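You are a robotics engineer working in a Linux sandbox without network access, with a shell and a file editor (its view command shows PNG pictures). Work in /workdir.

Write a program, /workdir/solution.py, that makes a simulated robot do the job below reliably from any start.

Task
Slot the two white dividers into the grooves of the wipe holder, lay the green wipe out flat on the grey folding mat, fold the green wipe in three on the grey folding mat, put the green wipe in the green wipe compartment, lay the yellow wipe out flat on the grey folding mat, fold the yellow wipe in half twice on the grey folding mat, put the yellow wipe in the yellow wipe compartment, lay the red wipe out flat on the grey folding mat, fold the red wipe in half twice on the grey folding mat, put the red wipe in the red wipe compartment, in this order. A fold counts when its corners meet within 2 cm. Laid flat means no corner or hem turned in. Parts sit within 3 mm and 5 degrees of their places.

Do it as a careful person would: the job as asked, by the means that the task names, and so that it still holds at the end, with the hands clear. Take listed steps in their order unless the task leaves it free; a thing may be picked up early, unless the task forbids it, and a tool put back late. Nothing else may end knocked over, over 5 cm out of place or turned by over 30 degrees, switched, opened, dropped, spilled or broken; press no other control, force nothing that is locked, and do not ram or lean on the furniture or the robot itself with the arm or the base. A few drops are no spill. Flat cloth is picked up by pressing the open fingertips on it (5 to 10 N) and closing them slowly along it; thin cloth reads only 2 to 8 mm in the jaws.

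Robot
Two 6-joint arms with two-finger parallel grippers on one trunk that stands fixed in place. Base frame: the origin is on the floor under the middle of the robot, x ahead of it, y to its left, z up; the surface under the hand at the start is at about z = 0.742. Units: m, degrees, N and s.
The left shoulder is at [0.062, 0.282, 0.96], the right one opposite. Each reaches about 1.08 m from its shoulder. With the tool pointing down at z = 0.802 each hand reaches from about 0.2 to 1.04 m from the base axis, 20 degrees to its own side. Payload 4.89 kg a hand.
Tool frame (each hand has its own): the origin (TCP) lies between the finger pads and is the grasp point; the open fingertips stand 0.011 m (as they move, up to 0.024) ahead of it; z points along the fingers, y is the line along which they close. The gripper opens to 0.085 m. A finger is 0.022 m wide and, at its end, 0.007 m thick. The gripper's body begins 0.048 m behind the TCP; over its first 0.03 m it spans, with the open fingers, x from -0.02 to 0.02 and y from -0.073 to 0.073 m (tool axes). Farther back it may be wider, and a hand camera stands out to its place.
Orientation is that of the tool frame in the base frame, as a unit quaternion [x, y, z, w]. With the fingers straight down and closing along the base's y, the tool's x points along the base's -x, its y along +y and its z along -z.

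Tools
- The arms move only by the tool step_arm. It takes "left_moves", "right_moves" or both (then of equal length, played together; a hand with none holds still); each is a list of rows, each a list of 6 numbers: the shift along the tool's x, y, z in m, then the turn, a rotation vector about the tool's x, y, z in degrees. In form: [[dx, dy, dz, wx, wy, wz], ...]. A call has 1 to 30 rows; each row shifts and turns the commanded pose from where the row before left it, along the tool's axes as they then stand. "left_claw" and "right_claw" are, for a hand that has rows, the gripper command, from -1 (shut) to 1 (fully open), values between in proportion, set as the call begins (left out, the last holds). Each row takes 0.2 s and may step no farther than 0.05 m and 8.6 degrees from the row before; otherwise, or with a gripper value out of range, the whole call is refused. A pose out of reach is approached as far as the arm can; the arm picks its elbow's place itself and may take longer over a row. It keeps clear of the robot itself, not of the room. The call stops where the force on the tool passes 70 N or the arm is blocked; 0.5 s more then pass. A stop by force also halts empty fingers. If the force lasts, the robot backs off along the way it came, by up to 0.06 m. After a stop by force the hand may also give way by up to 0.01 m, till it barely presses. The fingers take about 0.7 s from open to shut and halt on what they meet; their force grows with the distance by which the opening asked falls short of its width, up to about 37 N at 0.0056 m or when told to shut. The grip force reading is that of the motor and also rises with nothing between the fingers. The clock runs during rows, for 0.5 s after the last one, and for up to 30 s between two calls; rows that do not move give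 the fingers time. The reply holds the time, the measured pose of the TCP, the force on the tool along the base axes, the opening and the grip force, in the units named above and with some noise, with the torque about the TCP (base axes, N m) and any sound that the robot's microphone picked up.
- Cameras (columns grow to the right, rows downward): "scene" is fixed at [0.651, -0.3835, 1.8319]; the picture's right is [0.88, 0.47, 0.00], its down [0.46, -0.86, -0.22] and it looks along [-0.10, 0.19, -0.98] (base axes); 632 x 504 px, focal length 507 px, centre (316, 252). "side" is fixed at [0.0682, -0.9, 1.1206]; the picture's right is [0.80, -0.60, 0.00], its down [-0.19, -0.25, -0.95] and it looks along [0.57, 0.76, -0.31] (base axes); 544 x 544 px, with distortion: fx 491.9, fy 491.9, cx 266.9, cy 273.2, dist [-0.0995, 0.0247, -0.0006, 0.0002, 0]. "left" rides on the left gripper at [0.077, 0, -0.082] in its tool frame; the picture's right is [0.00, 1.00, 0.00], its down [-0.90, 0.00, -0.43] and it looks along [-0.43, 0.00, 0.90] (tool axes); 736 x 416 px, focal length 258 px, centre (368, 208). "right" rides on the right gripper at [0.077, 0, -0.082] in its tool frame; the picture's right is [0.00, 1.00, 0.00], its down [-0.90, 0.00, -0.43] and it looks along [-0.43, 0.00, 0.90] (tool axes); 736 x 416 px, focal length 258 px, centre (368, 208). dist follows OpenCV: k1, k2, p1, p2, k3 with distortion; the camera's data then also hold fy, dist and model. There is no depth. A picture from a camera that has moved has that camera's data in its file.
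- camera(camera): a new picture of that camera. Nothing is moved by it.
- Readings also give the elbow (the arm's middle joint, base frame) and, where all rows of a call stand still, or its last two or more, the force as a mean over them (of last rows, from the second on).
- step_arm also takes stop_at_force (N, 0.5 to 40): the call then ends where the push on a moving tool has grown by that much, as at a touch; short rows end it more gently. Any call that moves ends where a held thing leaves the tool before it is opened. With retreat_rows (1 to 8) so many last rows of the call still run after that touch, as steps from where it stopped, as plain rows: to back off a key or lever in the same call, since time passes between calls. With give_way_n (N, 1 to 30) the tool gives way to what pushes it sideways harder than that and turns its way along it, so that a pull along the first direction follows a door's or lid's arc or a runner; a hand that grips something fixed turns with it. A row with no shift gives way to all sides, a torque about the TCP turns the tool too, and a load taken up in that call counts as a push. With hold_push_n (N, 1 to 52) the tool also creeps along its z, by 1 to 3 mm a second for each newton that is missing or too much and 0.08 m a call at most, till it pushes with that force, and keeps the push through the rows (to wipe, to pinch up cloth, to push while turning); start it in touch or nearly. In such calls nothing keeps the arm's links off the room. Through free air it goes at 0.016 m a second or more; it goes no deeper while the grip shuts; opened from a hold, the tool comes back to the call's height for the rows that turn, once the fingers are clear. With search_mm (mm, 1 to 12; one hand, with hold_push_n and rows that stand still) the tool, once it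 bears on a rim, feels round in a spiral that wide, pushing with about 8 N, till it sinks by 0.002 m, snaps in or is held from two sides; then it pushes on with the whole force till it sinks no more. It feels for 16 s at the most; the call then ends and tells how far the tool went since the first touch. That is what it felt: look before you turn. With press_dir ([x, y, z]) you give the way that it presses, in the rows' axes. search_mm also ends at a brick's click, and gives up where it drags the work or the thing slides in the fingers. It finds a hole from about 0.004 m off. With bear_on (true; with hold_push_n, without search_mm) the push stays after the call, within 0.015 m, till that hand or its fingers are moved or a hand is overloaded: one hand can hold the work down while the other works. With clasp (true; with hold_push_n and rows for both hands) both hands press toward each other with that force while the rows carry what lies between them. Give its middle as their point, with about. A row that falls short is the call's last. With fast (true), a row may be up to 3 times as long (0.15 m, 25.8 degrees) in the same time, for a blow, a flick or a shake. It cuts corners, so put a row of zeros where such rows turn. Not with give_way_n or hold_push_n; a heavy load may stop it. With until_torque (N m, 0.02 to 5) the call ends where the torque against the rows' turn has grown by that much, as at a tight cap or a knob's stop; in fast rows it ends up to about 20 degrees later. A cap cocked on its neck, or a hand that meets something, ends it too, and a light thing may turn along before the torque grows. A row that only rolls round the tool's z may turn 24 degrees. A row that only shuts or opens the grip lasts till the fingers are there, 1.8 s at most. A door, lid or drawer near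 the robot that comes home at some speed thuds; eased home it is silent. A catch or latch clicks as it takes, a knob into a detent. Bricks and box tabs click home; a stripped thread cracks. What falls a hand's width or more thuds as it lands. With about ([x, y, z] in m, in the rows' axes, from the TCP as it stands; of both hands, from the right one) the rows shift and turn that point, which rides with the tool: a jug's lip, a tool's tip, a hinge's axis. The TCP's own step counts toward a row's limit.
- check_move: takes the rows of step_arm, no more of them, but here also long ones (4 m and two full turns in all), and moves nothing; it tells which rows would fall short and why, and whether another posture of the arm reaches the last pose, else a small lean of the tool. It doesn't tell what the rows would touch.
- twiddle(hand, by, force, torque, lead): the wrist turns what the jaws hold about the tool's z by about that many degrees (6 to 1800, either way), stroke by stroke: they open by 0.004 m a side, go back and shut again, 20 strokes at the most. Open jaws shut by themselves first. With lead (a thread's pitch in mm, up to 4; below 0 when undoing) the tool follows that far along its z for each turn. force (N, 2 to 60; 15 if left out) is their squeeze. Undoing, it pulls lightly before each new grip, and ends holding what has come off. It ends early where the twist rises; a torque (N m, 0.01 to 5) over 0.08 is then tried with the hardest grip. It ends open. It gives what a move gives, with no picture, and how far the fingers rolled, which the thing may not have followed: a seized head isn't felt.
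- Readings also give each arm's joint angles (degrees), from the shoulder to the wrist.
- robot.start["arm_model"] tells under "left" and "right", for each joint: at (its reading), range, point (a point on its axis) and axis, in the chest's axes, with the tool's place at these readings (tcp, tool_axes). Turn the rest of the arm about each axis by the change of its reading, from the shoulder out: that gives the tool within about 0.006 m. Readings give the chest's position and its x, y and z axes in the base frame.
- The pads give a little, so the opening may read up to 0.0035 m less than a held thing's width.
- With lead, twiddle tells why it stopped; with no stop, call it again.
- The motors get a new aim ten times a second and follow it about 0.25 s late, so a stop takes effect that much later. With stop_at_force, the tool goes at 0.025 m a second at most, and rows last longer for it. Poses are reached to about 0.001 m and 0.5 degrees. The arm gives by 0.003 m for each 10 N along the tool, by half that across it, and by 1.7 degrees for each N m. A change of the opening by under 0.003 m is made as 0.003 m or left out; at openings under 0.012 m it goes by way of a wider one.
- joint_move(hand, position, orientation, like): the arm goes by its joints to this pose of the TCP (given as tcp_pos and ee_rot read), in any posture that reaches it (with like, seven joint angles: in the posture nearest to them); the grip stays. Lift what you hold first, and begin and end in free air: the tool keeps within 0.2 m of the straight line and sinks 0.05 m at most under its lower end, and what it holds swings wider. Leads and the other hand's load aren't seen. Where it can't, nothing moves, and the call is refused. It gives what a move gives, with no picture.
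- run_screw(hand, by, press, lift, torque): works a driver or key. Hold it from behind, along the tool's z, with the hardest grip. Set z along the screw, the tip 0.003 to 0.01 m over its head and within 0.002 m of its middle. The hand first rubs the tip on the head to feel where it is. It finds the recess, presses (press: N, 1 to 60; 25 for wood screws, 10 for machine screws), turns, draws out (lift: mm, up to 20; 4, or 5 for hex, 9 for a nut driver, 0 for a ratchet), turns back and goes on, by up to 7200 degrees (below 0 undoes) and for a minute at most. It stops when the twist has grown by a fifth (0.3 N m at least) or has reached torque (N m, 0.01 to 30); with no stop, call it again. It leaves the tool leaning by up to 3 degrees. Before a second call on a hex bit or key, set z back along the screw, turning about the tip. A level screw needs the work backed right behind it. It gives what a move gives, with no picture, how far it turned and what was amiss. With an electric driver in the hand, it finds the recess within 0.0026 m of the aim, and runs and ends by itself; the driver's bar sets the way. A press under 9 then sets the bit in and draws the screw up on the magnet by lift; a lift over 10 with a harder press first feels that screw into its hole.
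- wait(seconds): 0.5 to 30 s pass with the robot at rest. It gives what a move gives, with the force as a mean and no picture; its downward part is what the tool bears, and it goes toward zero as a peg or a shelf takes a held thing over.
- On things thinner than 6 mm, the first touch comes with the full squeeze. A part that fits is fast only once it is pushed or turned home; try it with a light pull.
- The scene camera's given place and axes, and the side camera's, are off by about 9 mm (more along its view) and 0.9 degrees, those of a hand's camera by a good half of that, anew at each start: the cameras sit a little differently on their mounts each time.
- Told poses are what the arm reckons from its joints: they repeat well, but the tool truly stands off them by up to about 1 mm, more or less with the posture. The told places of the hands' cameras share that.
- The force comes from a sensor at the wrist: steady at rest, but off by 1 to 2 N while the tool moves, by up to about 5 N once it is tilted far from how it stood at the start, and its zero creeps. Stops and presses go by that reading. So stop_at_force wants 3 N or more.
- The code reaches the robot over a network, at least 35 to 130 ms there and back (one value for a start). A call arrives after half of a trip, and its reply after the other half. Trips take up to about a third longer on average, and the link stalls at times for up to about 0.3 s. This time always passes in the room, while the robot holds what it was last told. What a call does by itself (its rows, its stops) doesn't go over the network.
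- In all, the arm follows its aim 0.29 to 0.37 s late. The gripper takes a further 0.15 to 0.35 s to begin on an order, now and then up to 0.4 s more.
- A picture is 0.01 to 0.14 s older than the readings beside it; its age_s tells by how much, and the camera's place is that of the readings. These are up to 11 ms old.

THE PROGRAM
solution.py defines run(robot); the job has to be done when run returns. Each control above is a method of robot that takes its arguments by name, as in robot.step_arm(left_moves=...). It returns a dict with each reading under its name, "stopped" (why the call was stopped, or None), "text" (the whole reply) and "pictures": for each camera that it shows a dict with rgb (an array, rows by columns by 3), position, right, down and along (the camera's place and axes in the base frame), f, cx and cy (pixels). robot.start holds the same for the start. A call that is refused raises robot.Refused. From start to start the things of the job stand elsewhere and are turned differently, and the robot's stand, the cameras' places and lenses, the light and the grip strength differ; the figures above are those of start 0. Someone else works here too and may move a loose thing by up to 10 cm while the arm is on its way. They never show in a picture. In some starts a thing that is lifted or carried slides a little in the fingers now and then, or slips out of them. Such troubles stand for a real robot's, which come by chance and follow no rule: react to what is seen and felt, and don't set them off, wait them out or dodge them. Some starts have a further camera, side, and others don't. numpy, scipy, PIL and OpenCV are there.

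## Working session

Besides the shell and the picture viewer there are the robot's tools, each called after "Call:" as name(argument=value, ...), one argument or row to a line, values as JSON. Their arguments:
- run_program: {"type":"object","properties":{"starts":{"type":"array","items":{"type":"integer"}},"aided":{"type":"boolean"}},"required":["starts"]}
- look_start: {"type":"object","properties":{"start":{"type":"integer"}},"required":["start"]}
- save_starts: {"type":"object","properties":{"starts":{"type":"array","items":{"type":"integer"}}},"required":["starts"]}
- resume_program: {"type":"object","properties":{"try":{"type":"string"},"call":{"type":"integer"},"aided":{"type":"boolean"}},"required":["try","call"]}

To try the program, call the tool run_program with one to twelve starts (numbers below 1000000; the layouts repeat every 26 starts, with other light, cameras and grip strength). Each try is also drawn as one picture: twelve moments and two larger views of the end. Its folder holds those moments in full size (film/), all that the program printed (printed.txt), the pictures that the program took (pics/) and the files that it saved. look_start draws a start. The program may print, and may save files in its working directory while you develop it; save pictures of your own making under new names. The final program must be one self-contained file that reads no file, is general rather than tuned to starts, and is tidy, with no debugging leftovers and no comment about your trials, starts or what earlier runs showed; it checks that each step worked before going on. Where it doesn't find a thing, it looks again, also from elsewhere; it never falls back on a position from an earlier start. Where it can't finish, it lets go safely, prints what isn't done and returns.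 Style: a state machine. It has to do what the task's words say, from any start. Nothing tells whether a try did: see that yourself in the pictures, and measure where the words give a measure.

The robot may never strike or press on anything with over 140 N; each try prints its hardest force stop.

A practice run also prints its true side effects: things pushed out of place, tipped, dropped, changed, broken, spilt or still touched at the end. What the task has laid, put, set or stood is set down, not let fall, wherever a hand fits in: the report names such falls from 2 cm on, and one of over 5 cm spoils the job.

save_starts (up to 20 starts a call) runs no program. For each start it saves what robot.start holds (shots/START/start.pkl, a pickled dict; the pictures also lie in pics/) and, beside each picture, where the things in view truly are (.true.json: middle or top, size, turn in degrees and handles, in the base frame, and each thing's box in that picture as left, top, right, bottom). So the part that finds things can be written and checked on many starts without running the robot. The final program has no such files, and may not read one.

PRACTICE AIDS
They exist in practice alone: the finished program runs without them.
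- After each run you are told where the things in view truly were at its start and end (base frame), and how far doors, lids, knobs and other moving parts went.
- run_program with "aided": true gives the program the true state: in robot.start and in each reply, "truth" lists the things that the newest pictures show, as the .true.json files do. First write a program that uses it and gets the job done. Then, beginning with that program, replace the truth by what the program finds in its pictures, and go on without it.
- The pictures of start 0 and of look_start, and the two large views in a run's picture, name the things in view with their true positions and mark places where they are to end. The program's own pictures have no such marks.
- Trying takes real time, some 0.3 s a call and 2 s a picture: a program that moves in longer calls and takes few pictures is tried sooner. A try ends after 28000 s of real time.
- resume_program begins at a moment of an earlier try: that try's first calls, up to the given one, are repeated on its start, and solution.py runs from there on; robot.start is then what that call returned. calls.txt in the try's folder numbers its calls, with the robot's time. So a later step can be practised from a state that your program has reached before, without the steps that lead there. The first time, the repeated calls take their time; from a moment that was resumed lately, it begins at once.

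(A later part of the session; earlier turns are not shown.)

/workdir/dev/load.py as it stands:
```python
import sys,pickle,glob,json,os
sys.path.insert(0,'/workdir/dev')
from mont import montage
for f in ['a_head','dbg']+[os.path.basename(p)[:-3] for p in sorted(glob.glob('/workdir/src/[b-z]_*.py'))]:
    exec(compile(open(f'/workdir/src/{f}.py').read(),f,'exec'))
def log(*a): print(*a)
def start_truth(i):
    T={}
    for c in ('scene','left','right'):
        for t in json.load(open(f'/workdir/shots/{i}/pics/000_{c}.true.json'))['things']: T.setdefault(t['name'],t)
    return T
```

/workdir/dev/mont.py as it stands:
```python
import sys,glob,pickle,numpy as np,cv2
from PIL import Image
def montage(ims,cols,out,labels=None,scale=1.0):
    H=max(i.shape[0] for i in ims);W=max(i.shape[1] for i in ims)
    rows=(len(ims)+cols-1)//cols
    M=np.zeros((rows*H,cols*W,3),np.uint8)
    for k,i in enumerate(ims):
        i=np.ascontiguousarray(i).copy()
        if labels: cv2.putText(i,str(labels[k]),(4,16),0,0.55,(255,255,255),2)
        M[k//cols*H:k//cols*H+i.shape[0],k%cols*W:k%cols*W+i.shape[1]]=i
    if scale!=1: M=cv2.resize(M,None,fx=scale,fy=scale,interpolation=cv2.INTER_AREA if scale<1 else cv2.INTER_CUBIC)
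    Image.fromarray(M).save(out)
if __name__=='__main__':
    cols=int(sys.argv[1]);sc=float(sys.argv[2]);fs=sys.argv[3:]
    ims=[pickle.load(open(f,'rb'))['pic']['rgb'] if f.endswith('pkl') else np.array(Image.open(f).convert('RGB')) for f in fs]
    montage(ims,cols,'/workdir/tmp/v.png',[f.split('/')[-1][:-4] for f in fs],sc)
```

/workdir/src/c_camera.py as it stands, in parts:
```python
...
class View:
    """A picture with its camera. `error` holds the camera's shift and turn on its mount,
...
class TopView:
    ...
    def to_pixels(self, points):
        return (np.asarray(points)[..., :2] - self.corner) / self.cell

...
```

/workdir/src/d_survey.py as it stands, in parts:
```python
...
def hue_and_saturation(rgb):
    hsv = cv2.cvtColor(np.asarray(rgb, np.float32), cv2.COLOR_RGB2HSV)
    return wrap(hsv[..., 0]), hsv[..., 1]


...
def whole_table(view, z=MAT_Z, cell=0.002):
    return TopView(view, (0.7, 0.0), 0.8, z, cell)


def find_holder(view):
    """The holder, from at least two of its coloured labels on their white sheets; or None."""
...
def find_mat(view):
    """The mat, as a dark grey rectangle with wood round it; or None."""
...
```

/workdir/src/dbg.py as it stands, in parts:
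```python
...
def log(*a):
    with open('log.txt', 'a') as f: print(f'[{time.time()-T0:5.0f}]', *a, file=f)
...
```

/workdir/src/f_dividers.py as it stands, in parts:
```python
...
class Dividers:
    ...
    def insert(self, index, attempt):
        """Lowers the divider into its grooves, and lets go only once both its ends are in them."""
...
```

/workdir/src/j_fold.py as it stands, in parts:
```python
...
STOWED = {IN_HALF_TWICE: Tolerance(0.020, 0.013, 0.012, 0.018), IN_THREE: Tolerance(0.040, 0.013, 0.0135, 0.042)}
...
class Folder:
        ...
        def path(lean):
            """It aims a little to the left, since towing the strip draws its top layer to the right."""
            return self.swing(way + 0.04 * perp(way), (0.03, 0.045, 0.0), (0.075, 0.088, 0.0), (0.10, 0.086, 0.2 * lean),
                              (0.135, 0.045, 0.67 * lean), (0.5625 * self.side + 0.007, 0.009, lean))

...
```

View /workdir/runs/132_start232/film.png

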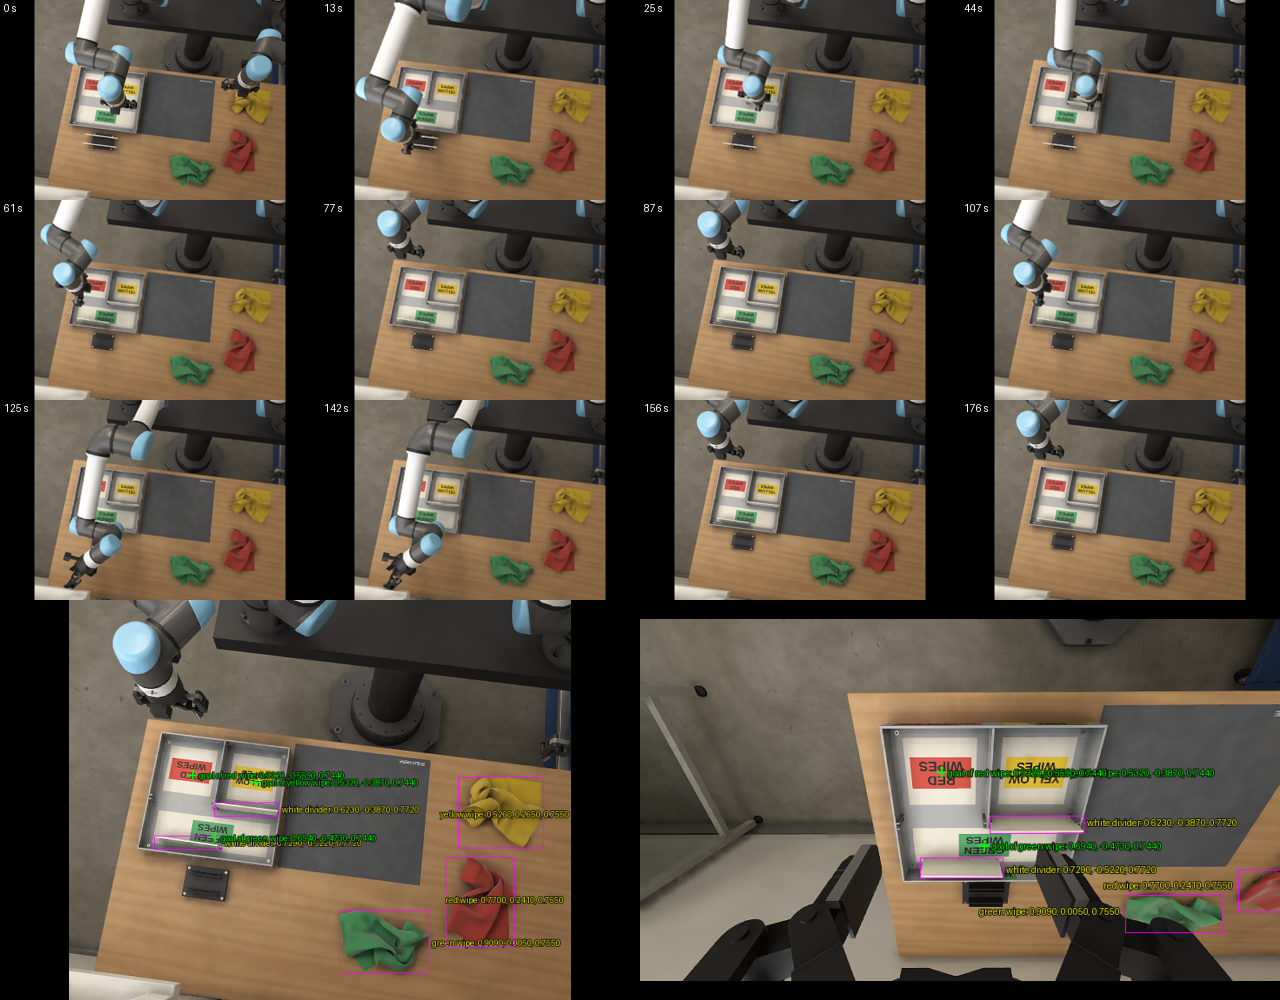

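```bash
cd /workdir && cat > dev/sv.py <<'EOF'
"""all verdicts with truth"""
import sys,re,numpy as np
run=sys.argv[1]
for k in sys.argv[2:]:
    last=None; size=''
    for l in open(f'runs/{run}_start{k}/log.txt'):
        m=re.search(r' look (\d+) ',l)
        if m: n=m.group(1)
        m=re.search(r'TRUE (look1|look2|STOWED) (.) \S+ (.*)',l)
        if m:
            c=np.array([[float(v) for v in p.split(',')] for p in m.group(3).split()[:4]]); tag,col=m.group(1),m.group(2)
            if col=='g':
                c=c[np.argsort(-c[:,1])]; t,h=c[:2],c[2:]
                ax=t.mean(0)[:2]-h.mean(0)[:2]; ax/=np.linalg.norm(ax); px=np.array([ax[1],-ax[0]]); s=''
                for e in (t,h):
                    e=e[np.argsort(e[:,:2]@px)]; d=e[1,:2]-e[0,:2]; s+=' %3.0f,%+3.0f'%(d@px,d@ax)
            elif tag=='look1':
                c=c[np.argsort(c[:,0])]; s=' %3.0f %3.0f'%(np.linalg.norm(c[0,:2]-c[1,:2]),np.linalg.norm(c[2,:2]-c[3,:2]))
            else:
                d=np.linalg.norm(c[:,None,:2]-c[None,:,:2],axis=-1); s=' %3.0f (3d %2.0f)'%(d.max(),np.linalg.norm(c[:,None]-c[None],axis=-1).max())
            last=f'{k} #{n:3} {col} {tag:6}{s:18}'; size=''
        if 'SIZE' in l: size=l[l.index('SIZE')+8:].strip().replace('.0','').replace('.','')
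        if 'BEYOND' in l and last: last+=' B'+l.split('BEYOND')[1].split()[0]
        m=re.search(r'VERDICT (\w+)',l)
        if m and last: print(last,'ok ' if m.group(1)=='True' else 'NO ',size); last=None
EOF
python3 dev/sv.py 132 222 227 215 208 216 211 210 230 217 224
```

```text
222 #29  g look1   84, -2  77, -8   ok  [8, 7], [9, 9]] blunt 6 setback 8 dent [3 0 1 2]
222 #33  g STOWED  74,+10  81, +5   B-14 ok  [[4, 2], [-9, -17]] blunt 4 setback 3 dent [1 1 1 2]
222 #53  y look1    1  10           ok  [-14, 6], [6, 2]] blunt 4 setback 0 dent [2 1 3 2]
222 #55  y look2    3 (3d 15)       ok  [5, 2], [4, 2]] blunt 4 setback 4 dent [1 1 1 1]
222 #57  y STOWED  17 (3d 23)       B0 ok  [[6, -4], [0, 6]] blunt 9 setback 12 dent [1 2 1 1]
222 #71  r look1    4  14           ok  [-10, 5], [4, 3]] blunt 8 setback 0 dent [1 1 1 2]
222 #73  r look2    7 (3d 15)       ok  [10, -3], [4, 1]] blunt 3 setback 6 dent [0 1 1 1]
222 #75  r STOWED  10 (3d 13)       B-6 ok  [[-3, -6], [-0, -3]] blunt 3 setback 6 dent [1 1 1 2]
227 #21  g look1   85, -5  77,-11   ok  [7, 5], [14, 13]] blunt 7 setback 17 dent [0 1 1 1]
227 #25  g STOWED  83, +0  67, -0   B-9 ok  [[6, 6], [-6, -6]] blunt 6 setback 16 dent [1 1 1 1]
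227 #37  y look1    2   6           ok  [3, 8], [5, 0]] blunt 4 setback 0 dent [1 1 2 1]
227 #39  y look2   14 (3d 16)       NO  [15, -2], [7, 10]] blunt 10 setback 0 dent [0 2 1 1]
227 #51  y look1    4   9           ok  [4, 8], [4, -1]] blunt 5 setback 0 dent [1 1 1 1]
227 #53  y look2   91 (3d 92)       NO  [-2, 5], [4, 3]] blunt 10 setback 31 dent [2 2 1 0]
227 #64  y look1    5   5           ok  [7, -1], [8, -3]] blunt 8 setback 4 dent [2 1 3 2]
227 #66  y look2   12 (3d 14)       ok  [15, 1], [3, 10]] blunt 5 setback 12 dent [1 1 1 1]
227 #68  y STOWED  16 (3d 18)       B-1 ok  [[6, 1], [0, 8]] blunt 7 setback 15 dent [2 1 1 1]
227 #84  r look1    6  13           NO  [13, 11], [7, 4]] blunt 12 setback 22 dent [2 3 1 1]
215 #23  g look1   81, -9  87,-12   ok  [-1, -2], [11, 15]] blunt 8 setback 11 dent [3 1 3 1]
215 #27  g STOWED  80, +3  84, +1   B-8 ok  [[8, -14], [-9, -13]] blunt 5 setback 17 dent [1 2 1 3]
215 #37  y look1    1  11           ok  [-6, 5], [4, 5]] blunt 5 setback 0 dent [1 1 1 1]
215 #39  y look1    1  11           ok  [-6, 5], [4, 6]] blunt 5 setback 0 dent [1 1 1 1]
215 #41  y look2   12 (3d 17)       ok  [7, -2], [4, 2]] blunt 4 setback 14 dent [1 1 2 1]
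215 #43  y STOWED  34 (3d 34)       B-1 ok  [[-5, -11], [0, 6]] blunt 11 setback 8 dent [1 3 5 1]
215 #53  r look1    4  11           ok  [1, 0], [2, 3]] blunt 7 setback 5 dent [2 2 1 2]
215 #55  r look2    5 (3d  6)       ok  [1, 0], [4, 3]] blunt 2 setback 0 dent [0 1 1 1]
215 #57  r STOWED   3 (3d  7)       B-7 ok  [[-3, -8], [-2, -1]] blunt 2 setback 0 dent [0 1 1 1]
208 #26  g look1   80, -6  72,-10   ok  [-6, 1], [8, 13]] blunt 10 setback 4 dent [3 1 2 1]
208 #30  g STOWED  79, +1  73, -5   B-12 ok  [[8, -14], [-1, -18]] blunt 10 setback 16 dent [4 2 6 1]
208 #42  y look1    9   3           ok  [6, 7], [0, 7]] blunt 4 setback 0 dent [1 1 1 1]
208 #44  y look2   18 (3d 18)       ok  [3, 4], [4, -1]] blunt 9 setback 0 dent [1 2 1 0]
208 #46  y STOWED  72 (3d 72)       B-6 ok  [[-13, -3], [0, 1]] blunt 6 setback 0 dent [1 5 1 1]
208 #58  r look1    3   9           NO  [-7, 6], [3, 4]] blunt 7 setback 19 dent [1 1 1 1]
208 #70  r look1    6  14           ok  [4, -2], [-2, 4]] blunt 6 setback 8 dent [2 1 1 2]
208 #72  r look2   10 (3d 12)       ok  [-3, -1], [6, -2]] blunt 4 setback 0 dent [0 1 1 0]
208 #74  r STOWED  12 (3d 15)       B-3 ok  [[-5, -6], [0, 5]] blunt 4 setback 3 dent [0 1 2 2]
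216 #25  g look1   84, -7  75,-12   ok  [5, 4], [8, 10]] blunt 8 setback 17 dent [1 1 1 1]
216 #29  g STOWED  82, +3  52, -2   B-7 ok  [[5, 4], [-11, -6]] blunt 6 setback 38 dent [3 1 1 0]
216 #41  y look1    6  22           ok  [0, -2], [7, 7]] blunt 8 setback 0 dent [2 2 2 3]
216 #43  y look2   21 (3d 22)       NO  [20, -13], [9, 6]] blunt 13 setback 16 dent [3 1 2 0]
216 #57  y look1    4   8           ok  [6, -1], [3, 1]] blunt 4 setback 0 dent [1 1 2 1]
216 #59  y look2    5 (3d  9)       ok  [2, -3], [5, 6]] blunt 3 setback 0 dent [0 1 1 1]
216 #61  y STOWED  12 (3d 13)       B0 ok  [[-5, -3], [3, 4]] blunt 4 setback 0 dent [1 1 2 1]
216 #71  r look1    5  14           NO  [7, 1], [1, 6]] blunt 11 setback 6 dent [2 2 0 1]
216 #84  r look1    8   8           ok  [6, -4], [1, 4]] blunt 5 setback 0 dent [2 1 1 1]
216 #86  r look2   18 (3d 23)       ok  [1, -2], [4, 4]] blunt 6 setback 9 dent [0 1 0 1]
216 #88  r STOWED  46 (3d 47)       B1 NO  [[4, 2], [4, -1]] blunt 20 setback 43 dent [ 1  1 15  1]
211 #36  g look1   80, -0  77, -0   ok  [9, 4], [2, 12]] blunt 3 setback 19 dent [1 1 1 1]
211 #40  g STOWED  77,+14  73, -2   B-7 ok  [[3, 2], [-8, -12]] blunt 6 setback 23 dent [2 2 1 1]
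211 #55  y look1   16  11           ok  [5, -5], [-1, 1]] blunt 7 setback 0 dent [1 2 1 2]
211 #57  y look2   23 (3d 24)       NO  [14, -9], [-0, 4]] blunt 6 setback 19 dent [1 2 1 1]
211 #68  y look1    4   7           ok  [-10, 3], [2, 1]] blunt 5 setback 0 dent [1 1 1 3]
211 #70  y look2    5 (3d 13)       ok  [6, 0], [4, 3]] blunt 6 setback 3 dent [1 2 1 0]
211 #72  y STOWED  12 (3d 16)       B1 ok  [[-5, -5], [1, 1]] blunt 3 setback 3 dent [0 2 1 1]
210 #28  g look1   78, +5  74, -8   ok  [5, 5], [7, 10]] blunt 5 setback 19 dent [1 1 1 1]
210 #32  g STOWED  76,+10  75, -5   B-10 ok  [[6, 4], [-8, -6]] blunt 7 setback 23 dent [1 2 1 1]
210 #42  y look1    4   9           ok  [-4, 3], [4, -0]] blunt 4 setback 0 dent [1 1 2 1]
210 #44  y look2   11 (3d 12)       ok  [5, -2], [5, 3]] blunt 5 setback 0 dent [1 1 1 0]
210 #46  y STOWED  10 (3d 10)       B-5 ok  [[-6, -2], [4, 0]] blunt 3 setback 2 dent [1 1 1 0]
210 #58  r look1    5   4           ok  [2, 6], [2, 4]] blunt 6 setback 0 dent [1 1 2 1]
210 #60  r look2    6 (3d 17)       ok  [-0, 1], [7, 4]] blunt 2 setback 0 dent [1 1 1 1]
210 #62  r STOWED  11 (3d 14)       B-1 ok  [[-9, -5], [2, 2]] blunt 2 setback 0 dent [1 3 1 1]
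230 #25  g look1   82, -0  78, -3   ok  [7, 6], [9, 10]] blunt 5 setback 14 dent [1 1 1 1]
230 #29  g STOWED  80, +5  79,+17   B-9 ok  [[5, 5], [-9, -12]] blunt 6 setback 0 dent [1 3 1 1]
230 #43  y look1    1   4           ok  [6, 4], [1, 4]] blunt 7 setback 0 dent [2 1 2 1]
230 #45  y look2    9 (3d 13)       ok  [4, 0], [4, 8]] blunt 8 setback 8 dent [1 1 0 0]
230 #47  y STOWED  14 (3d 16)       B1 ok  [[-2, -2], [9, 9]] blunt 7 setback 6 dent [2 1 2 1]
230 #57  r look1    4  13           ok  [5, 1], [-1, 3]] blunt 7 setback 6 dent [2 1 2 2]
230 #59  r look2    7 (3d 13)       ok  [7, -1], [1, 4]] blunt 5 setback 0 dent [1 1 1 1]
230 #61  r STOWED  25 (3d 25)       B-1 ok  [[-2, -7], [-5, 6]] blunt 9 setback 15 dent [1 1 2 0]
217 #29  g look1   83, -3  76, -8   ok  [7, 4], [7, 9]] blunt 6 setback 19 dent [1 1 0 1]
217 #33  g STOWED  79, +5  72, +9   B-4 ok  [[5, 1], [-16, -14]] blunt 5 setback 16 dent [2 1 1 1]
217 #45  y look1    6   9           ok  [-4, 3], [-1, 4]] blunt 3 setback 2 dent [1 1 1 2]
217 #47  y look2   12 (3d 20)       ok  [-1, -3], [4, -1]] blunt 3 setback 4 dent [1 1 0 1]
217 #49  y STOWED  15 (3d 20)       B0 ok  [[-10, 3], [-4, 7]] blunt 8 setback 12 dent [0 1 1 1]
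217 #60  r look1   56   5           ok  [-20, -8], [-6, 9]] blunt 7 setback 0 dent [2 2 1 3]
217 #62  r look1   57   4           ok  [-23, -7], [-7, 10]] blunt 7 setback 0 dent [2 2 1 3]
217 #64  r look1   57   4           ok  [-23, -8], [-7, 10]] blunt 7 setback 0 dent [2 2 1 3]
217 #75  r look1    9  10           NO  [1, 8], [1, 5]] blunt 7 setback 44 dent [2 3 1 1]
217 #85  r look1   14   3           ok  [-2, 2], [1, 6]] blunt 6 setback 0 dent [1 1 1 2]
217 #87  r look2   17 (3d 18)       NO  [2, -2], [4, 1]] blunt 4 setback 25 dent [0 1 1 1]
224 #25  g look1   80, -7  74,-19   NO  [4, 2], [7, 15]] blunt 11 setback 30 dent [2 0 1 1]
224 #40  g look1   77, -5  67,-15   ok  [-9, -1], [7, 10]] blunt 7 setback 24 dent [0 1 2 1]
224 #44  g STOWED  82, +6  62,-10   B-7 ok  [[3, -12], [-6, -11]] blunt 5 setback 35 dent [1 7 0 1]
224 #58  y look1    2   9           ok  [-5, 3], [1, 1]] blunt 4 setback 12 dent [1 1 1 2]
224 #60  y look2    7 (3d 17)       ok  [4, 1], [7, 2]] blunt 4 setback 0 dent [1 1 1 1]
224 #62  y STOWED   7 (3d 17)       B0 ok  [[-3, -1], [4, 0]] blunt 3 setback 3 dent [1 1 1 1]
224 #74  r look1   13   9           ok  [1, 6], [4, -0]] blunt 5 setback 0 dent [1 1 1 2]
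224 #76  r look2   21 (3d 29)       ok  [7, -3], [8, 2]] blunt 6 setback 9 dent [0 2 2 1]
224 #78  r STOWED  21 (3d 29)       B0 NO  [[-3, -8], [1, 3]] blunt 10 setback 23 dent [1 3 2 1]
```

```bash
cd /workdir && for k in 215 208 216 230 224 222 210; do echo == $k; grep -h -E "TRUE (look2|pinched|laid|STOWED) [yr]|HANG high|PINCH \[\('r', 4" runs/132_start$k/log.txt | grep -A4 look2 | cut -c9-130; done; python3 dev/pick.py 132 '(look2|STOWED) [yr]' 0.095 8 1.0 215 208 216 230 224 227
```

```text
== 215
TRUE look2 y 0.27 54,0,10 64,3,21 63,-1,10 65,5,4 max2d 12 3d 17
PINCH [('r', 4, 0, 0.0068)]
TRUE pinched y 0.21 51,-3,10 63,2,21 63,-1,10 65,5,5 max2d 16 3d 17
HANG high 0.0048 1,78,-65 -13,72,-90 -6,74,-94 1,55,-109
TRUE laid y 0.2 -101,-200,9 -122,-208,20 -126,-205,12 -135,-220,9 max2d 39 3d 39

TRUE look2 r 0.26 65,-3,6 63,-4,7 67,-2,9 62,-4,11 max2d 5 3d 6
PINCH [('r', 4, 0, 0.006)]
TRUE pinched r 0.2 65,-4,5 63,-4,6 68,-2,8 64,-4,9 max2d 5 3d 6
HANG high 0.0052 0,56,-109 -6,61,-101 -10,61,-103 -21,62,-94
TRUE laid r 0.19 -128,-396,7 -125,-396,8 -128,-395,11 -125,-396,14 max2d 3 3d 8
== 208
TRUE look2 y 0.25 66,-1,7 53,-7,1 60,-6,3 70,-1,2 max2d 18 3d 18
PINCH [('r', 4, 0, 0.0067)]
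TRUE pinched y 0.21 68,-2,5 52,-7,1 60,-6,3 70,-2,2 max2d 19 3d 19
HANG high 0.0047 -8,70,-87 48,19,-101 16,67,-87 3,66,-94
TRUE laid y 0.21 -119,-209,5 -75,-264,4 -108,-205,4 -121,-210,4 max2d 14 3d 14

TRUE look2 r 0.25 61,-4,8 56,2,12 62,-0,15 65,-3,5 max2d 10 3d 12
PINCH [('r', 4, 0, 0.008)]
TRUE pinched r 0.2 62,-3,5 63,2,10 69,1,12 65,-3,4 max2d 8 3d 11
HANG high 0.0065 -15,67,-88 -21,57,-92 -34,63,-91 10,64,-97
TRUE laid r 0.21 -125,-386,6 -130,-397,13 -135,-393,17 -129,-389,6 max2d 12 3d 16
== 216
TRUE look2 y 0.27 66,-92,8 69,-71,1 66,-81,12 76,-75,7 max2d 21 3d 22
TRUE pinched y 0.49 60,-90,14 -194,-77,35 -194,-82,34 57,-83,10 max2d 8 3d 9
TRUE look2 y 0.26 66,-91,8 63,-87,14 61,-91,14 63,-88,6 max2d 5 3d 9
PINCH [('r', 4, 0, 0.007)]
TRUE pinched y 0.21 66,-91,8 65,-88,13 63,-92,12 64,-88,5 max2d 4 3d 8
HANG high 0.0064 -11,67,-93 -22,58,-95 -24,71,-84 4,52,-102
TRUE laid y 0.2 -117,-207,8 -123,-215,18 -118,-208,16 -123,-217,9 max2d 12 3d 14

TRUE look2 r 0.27 56,-86,19 56,-76,16 68,-89,5 71,-85,1 max2d 18 3d 23
PINCH [('r', 4, 0, 0.0112)]
TRUE pinched r 0.2 61,-87,16 58,-78,13 67,-89,5 71,-85,1 max2d 15 3d 19
HANG high 0.0096 -21,64,-89 -1,53,-94 17,61,-101 32,32,-139
TRUE laid r 0.22 -97,-382,24 -98,-388,19 -99,-373,7 -139,-399,17 max2d 42 3d 42
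== 230
TRUE look2 y 0.26 66,-41,1 58,-44,11 63,-39,11 65,-40,4 max2d 9 3d 13
PINCH [('r', 4, 0, 0.0036)]
TRUE pinched y 0.22 64,-42,1 57,-43,10 62,-39,9 64,-41,3 max2d 7 3d 11
HANG high 0.0036 34,64,-110 -5,61,-89 -4,60,-96 1,55,-108
TRUE laid y 0.22 -128,-207,4 -122,-218,14 -119,-217,12 -129,-221,6 max2d 14 3d 16

TRUE look2 r 0.26 68,-40,5 66,-40,6 72,-37,8 65,-38,18 max2d 7 3d 13
PINCH [('r', 4, 0, 0.0055)]
TRUE pinched r 0.22 67,-40,4 66,-40,6 72,-38,7 66,-38,17 max2d 6 3d 13
HANG high 0.0036 23,62,-124 11,69,-95 8,64,-103 -14,56,-99
TRUE laid r 0.21 -138,-381,9 -114,-375,9 -122,-379,11 -124,-391,20 max2d 25 3d 25
== 224
TRUE look2 y 0.26 67,-6,1 64,-2,5 70,0,17 68,-2,18 max2d 7 3d 17
PINCH [('r', 4, 0, 0.0068)]
TRUE pinched y 0.21 67,-6,1 64,-2,5 71,0,17 69,-2,17 max2d 7 3d 18
HANG high 0.0061 12,60,-102 -4,56,-97 -18,57,-98 -22,57,-95
TRUE laid y 0.18 -113,-225,4 -109,-229,10 -114,-229,20 -117,-236,21 max2d 12 3d 21

TRUE look2 r 0.25 48,-3,26 63,-6,1 61,-5,9 68,4,17 max2d 21 3d 29
PINCH [('r', 4, 0, 0.0072)]
TRUE pinched r 0.22 57,-2,24 64,-6,1 63,-6,6 73,3,13 max2d 17 3d 24
HANG high 0.0061 -41,57,-74 5,64,-98 -20,60,-91 -24,45,-99
TRUE laid r 0.2 -103,-382,30 -117,-381,4 -110,-376,9 -123,-388,18 max2d 21 3d 30
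== 222
TRUE look2 y 0.25 63,-3,21 65,-1,21 64,-3,8 63,-2,6 max2d 3 3d 15
PINCH [('r', 4, 0, 0.0097)]
TRUE pinched y 0.22 67,-3,19 69,-1,20 64,-3,6 63,-2,5 max2d 6 3d 16
HANG high 0.0050 -12,69,-93 -16,61,-106 13,68,-95 15,60,-99
TRUE laid y 0.21 -127,-210,18 -132,-217,23 -118,-207,8 -122,-214,8 max2d 17 3d 23

TRUE look2 r 0.26 65,-1,8 71,2,20 67,-0,19 65,-0,6 max2d 7 3d 15
PINCH [('r', 4, 0, 0.0072)]
TRUE pinched r 0.21 65,-1,8 71,3,18 67,1,18 65,-0,6 max2d 7 3d 14
HANG high 0.0058 -4,65,-92 -14,61,-93 -13,62,-89 14,62,-102
TRUE laid r 0.18 -106,-387,11 -110,-393,22 -105,-394,18 -114,-393,11 max2d 10 3d 13
== 210
TRUE look2 y 0.26 63,-5,4 68,3,7 61,-5,6 63,-6,1 max2d 11 3d 12
PINCH [('r', 4, 0, 0.0072)]
TRUE pinched y 0.21 63,-5,4 68,3,6 64,-4,7 63,-6,1 max2d 10 3d 11
HANG high 0.0064 -8,68,-91 -11,62,-97 -17,72,-87 13,62,-99
TRUE laid y 0.19 -111,-208,7 -119,-214,8 -114,-207,9 -118,-215,4 max2d 10 3d 10

TRUE look2 r 0.25 62,-5,18 63,-5,1 64,-3,7 64,1,9 max2d 6 3d 17
PINCH [('r', 4, 0, 0.0068)]
TRUE pinched r 0.21 65,-4,17 63,-5,1 64,-3,7 65,2,8 max2d 7 3d 16
HANG high 0.0060 -25,69,-87 9,65,-97 -11,69,-90 -13,64,-92
TRUE laid r 0.19 -122,-384,17 -124,-388,4 -116,-381,9 -122,-389,10 max2d 11 3d 14
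```

View /workdir/tmp/v.png

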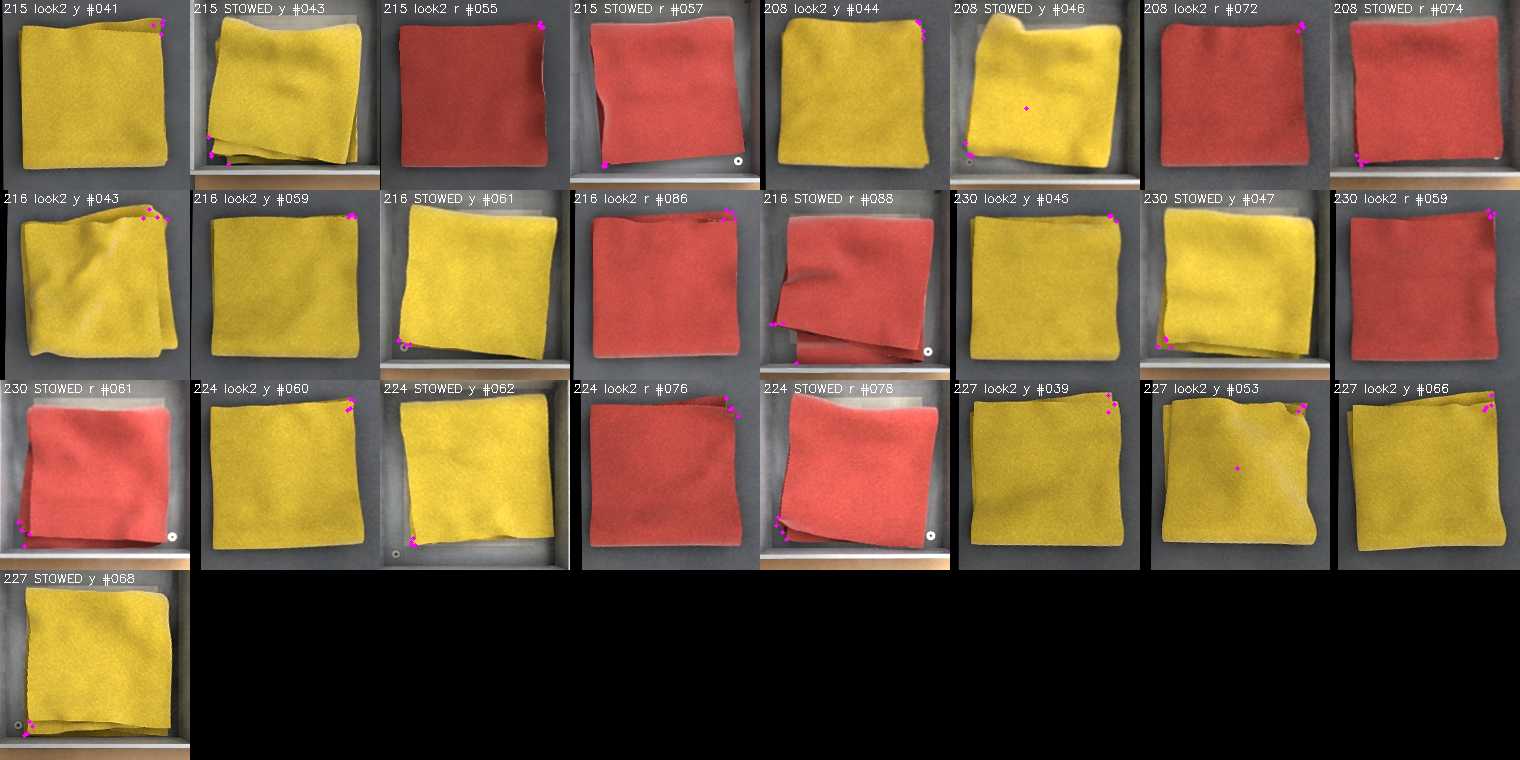

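```bash
cd /workdir && cat > dev/sur.py <<'EOF'
import sys
sys.path.insert(0,'/workdir/dev')
from load import *
ims=[]
for n,c in ((1,'scene'),(2,'left'),(3,'right'),(4,'left')):
    d=pickle.load(open(f'runs/132_start233/look{n:03d}_{c}.pkl','rb')); p=d['pic']; p['rgb']=p['rgb'].astype(np.float32); v=View(d['name'],p,np.zeros(7))
    print(c,find_mat(v),find_holder(v))
    ims.append(cv2.resize(p['rgb'].astype(np.uint8)[...,::-1],(736,416)))
    if n==2:
        top=whole_table(v,cell=0.005); h,s=hue_and_saturation(top.rgb)
        for q in ((0.588,-0.055),(0.5,0.05),(0.7,-0.15),(0.8,0.2),(0.85,-0.2),(0.3,0)):
            u=top.to_pixels(np.array(q)).astype(int); print(q,top.rgb[u[1],u[0]],h[u[1],u[0]],s[u[1],u[0]])
cv2.imwrite('tmp/v.png',np.vstack([np.hstack(ims[:2]),np.hstack(ims[2:])]))
EOF
python3 dev/sur.py; grep -h survey runs/132_start233/log.txt | cut -c400-
```

```text
scene Frame(origin=array([ 0.56, -0.04]), turn=np.float64(0.0)) Frame(origin=array([ 0.5873, -0.4052]), turn=np.float64(-0.8469814013209218))
left Frame(origin=array([ 0.585, -0.075]), turn=np.float64(-90.0)) Frame(origin=array([ 0.6213, -0.4394]), turn=np.float64(0.45512898879531777))
(0.588, -0.055) [81.6562 86.5469 88.9062] -160.47412 0.081546575
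(0.5, 0.05) [78.375  80.6875 84.375 ] -143.125 0.07111111
(0.7, -0.15) [82.0225 85.96   88.832 ] -154.69382 0.0766567
(0.8, 0.2) [125.8438  98.1562  68.6875] 30.934937 0.45418426
(0.85, -0.2) [156.6562 126.8438  90.1133] 33.118866 0.4247706
(0.3, 0) [0. 0. 0.] 0.0 0.0
right None Frame(origin=array([ 0.6293, -0.4263]), turn=np.float64(0.09725181122821593))
left None Frame(origin=array([ 0.6267, -0.439 ]), turn=np.float64(1.5966212710389092))
r', 120), ('r', 18), ('l', 79), ('l', 40), ('r', 78), ('l', 20), ('r', 89)]
```

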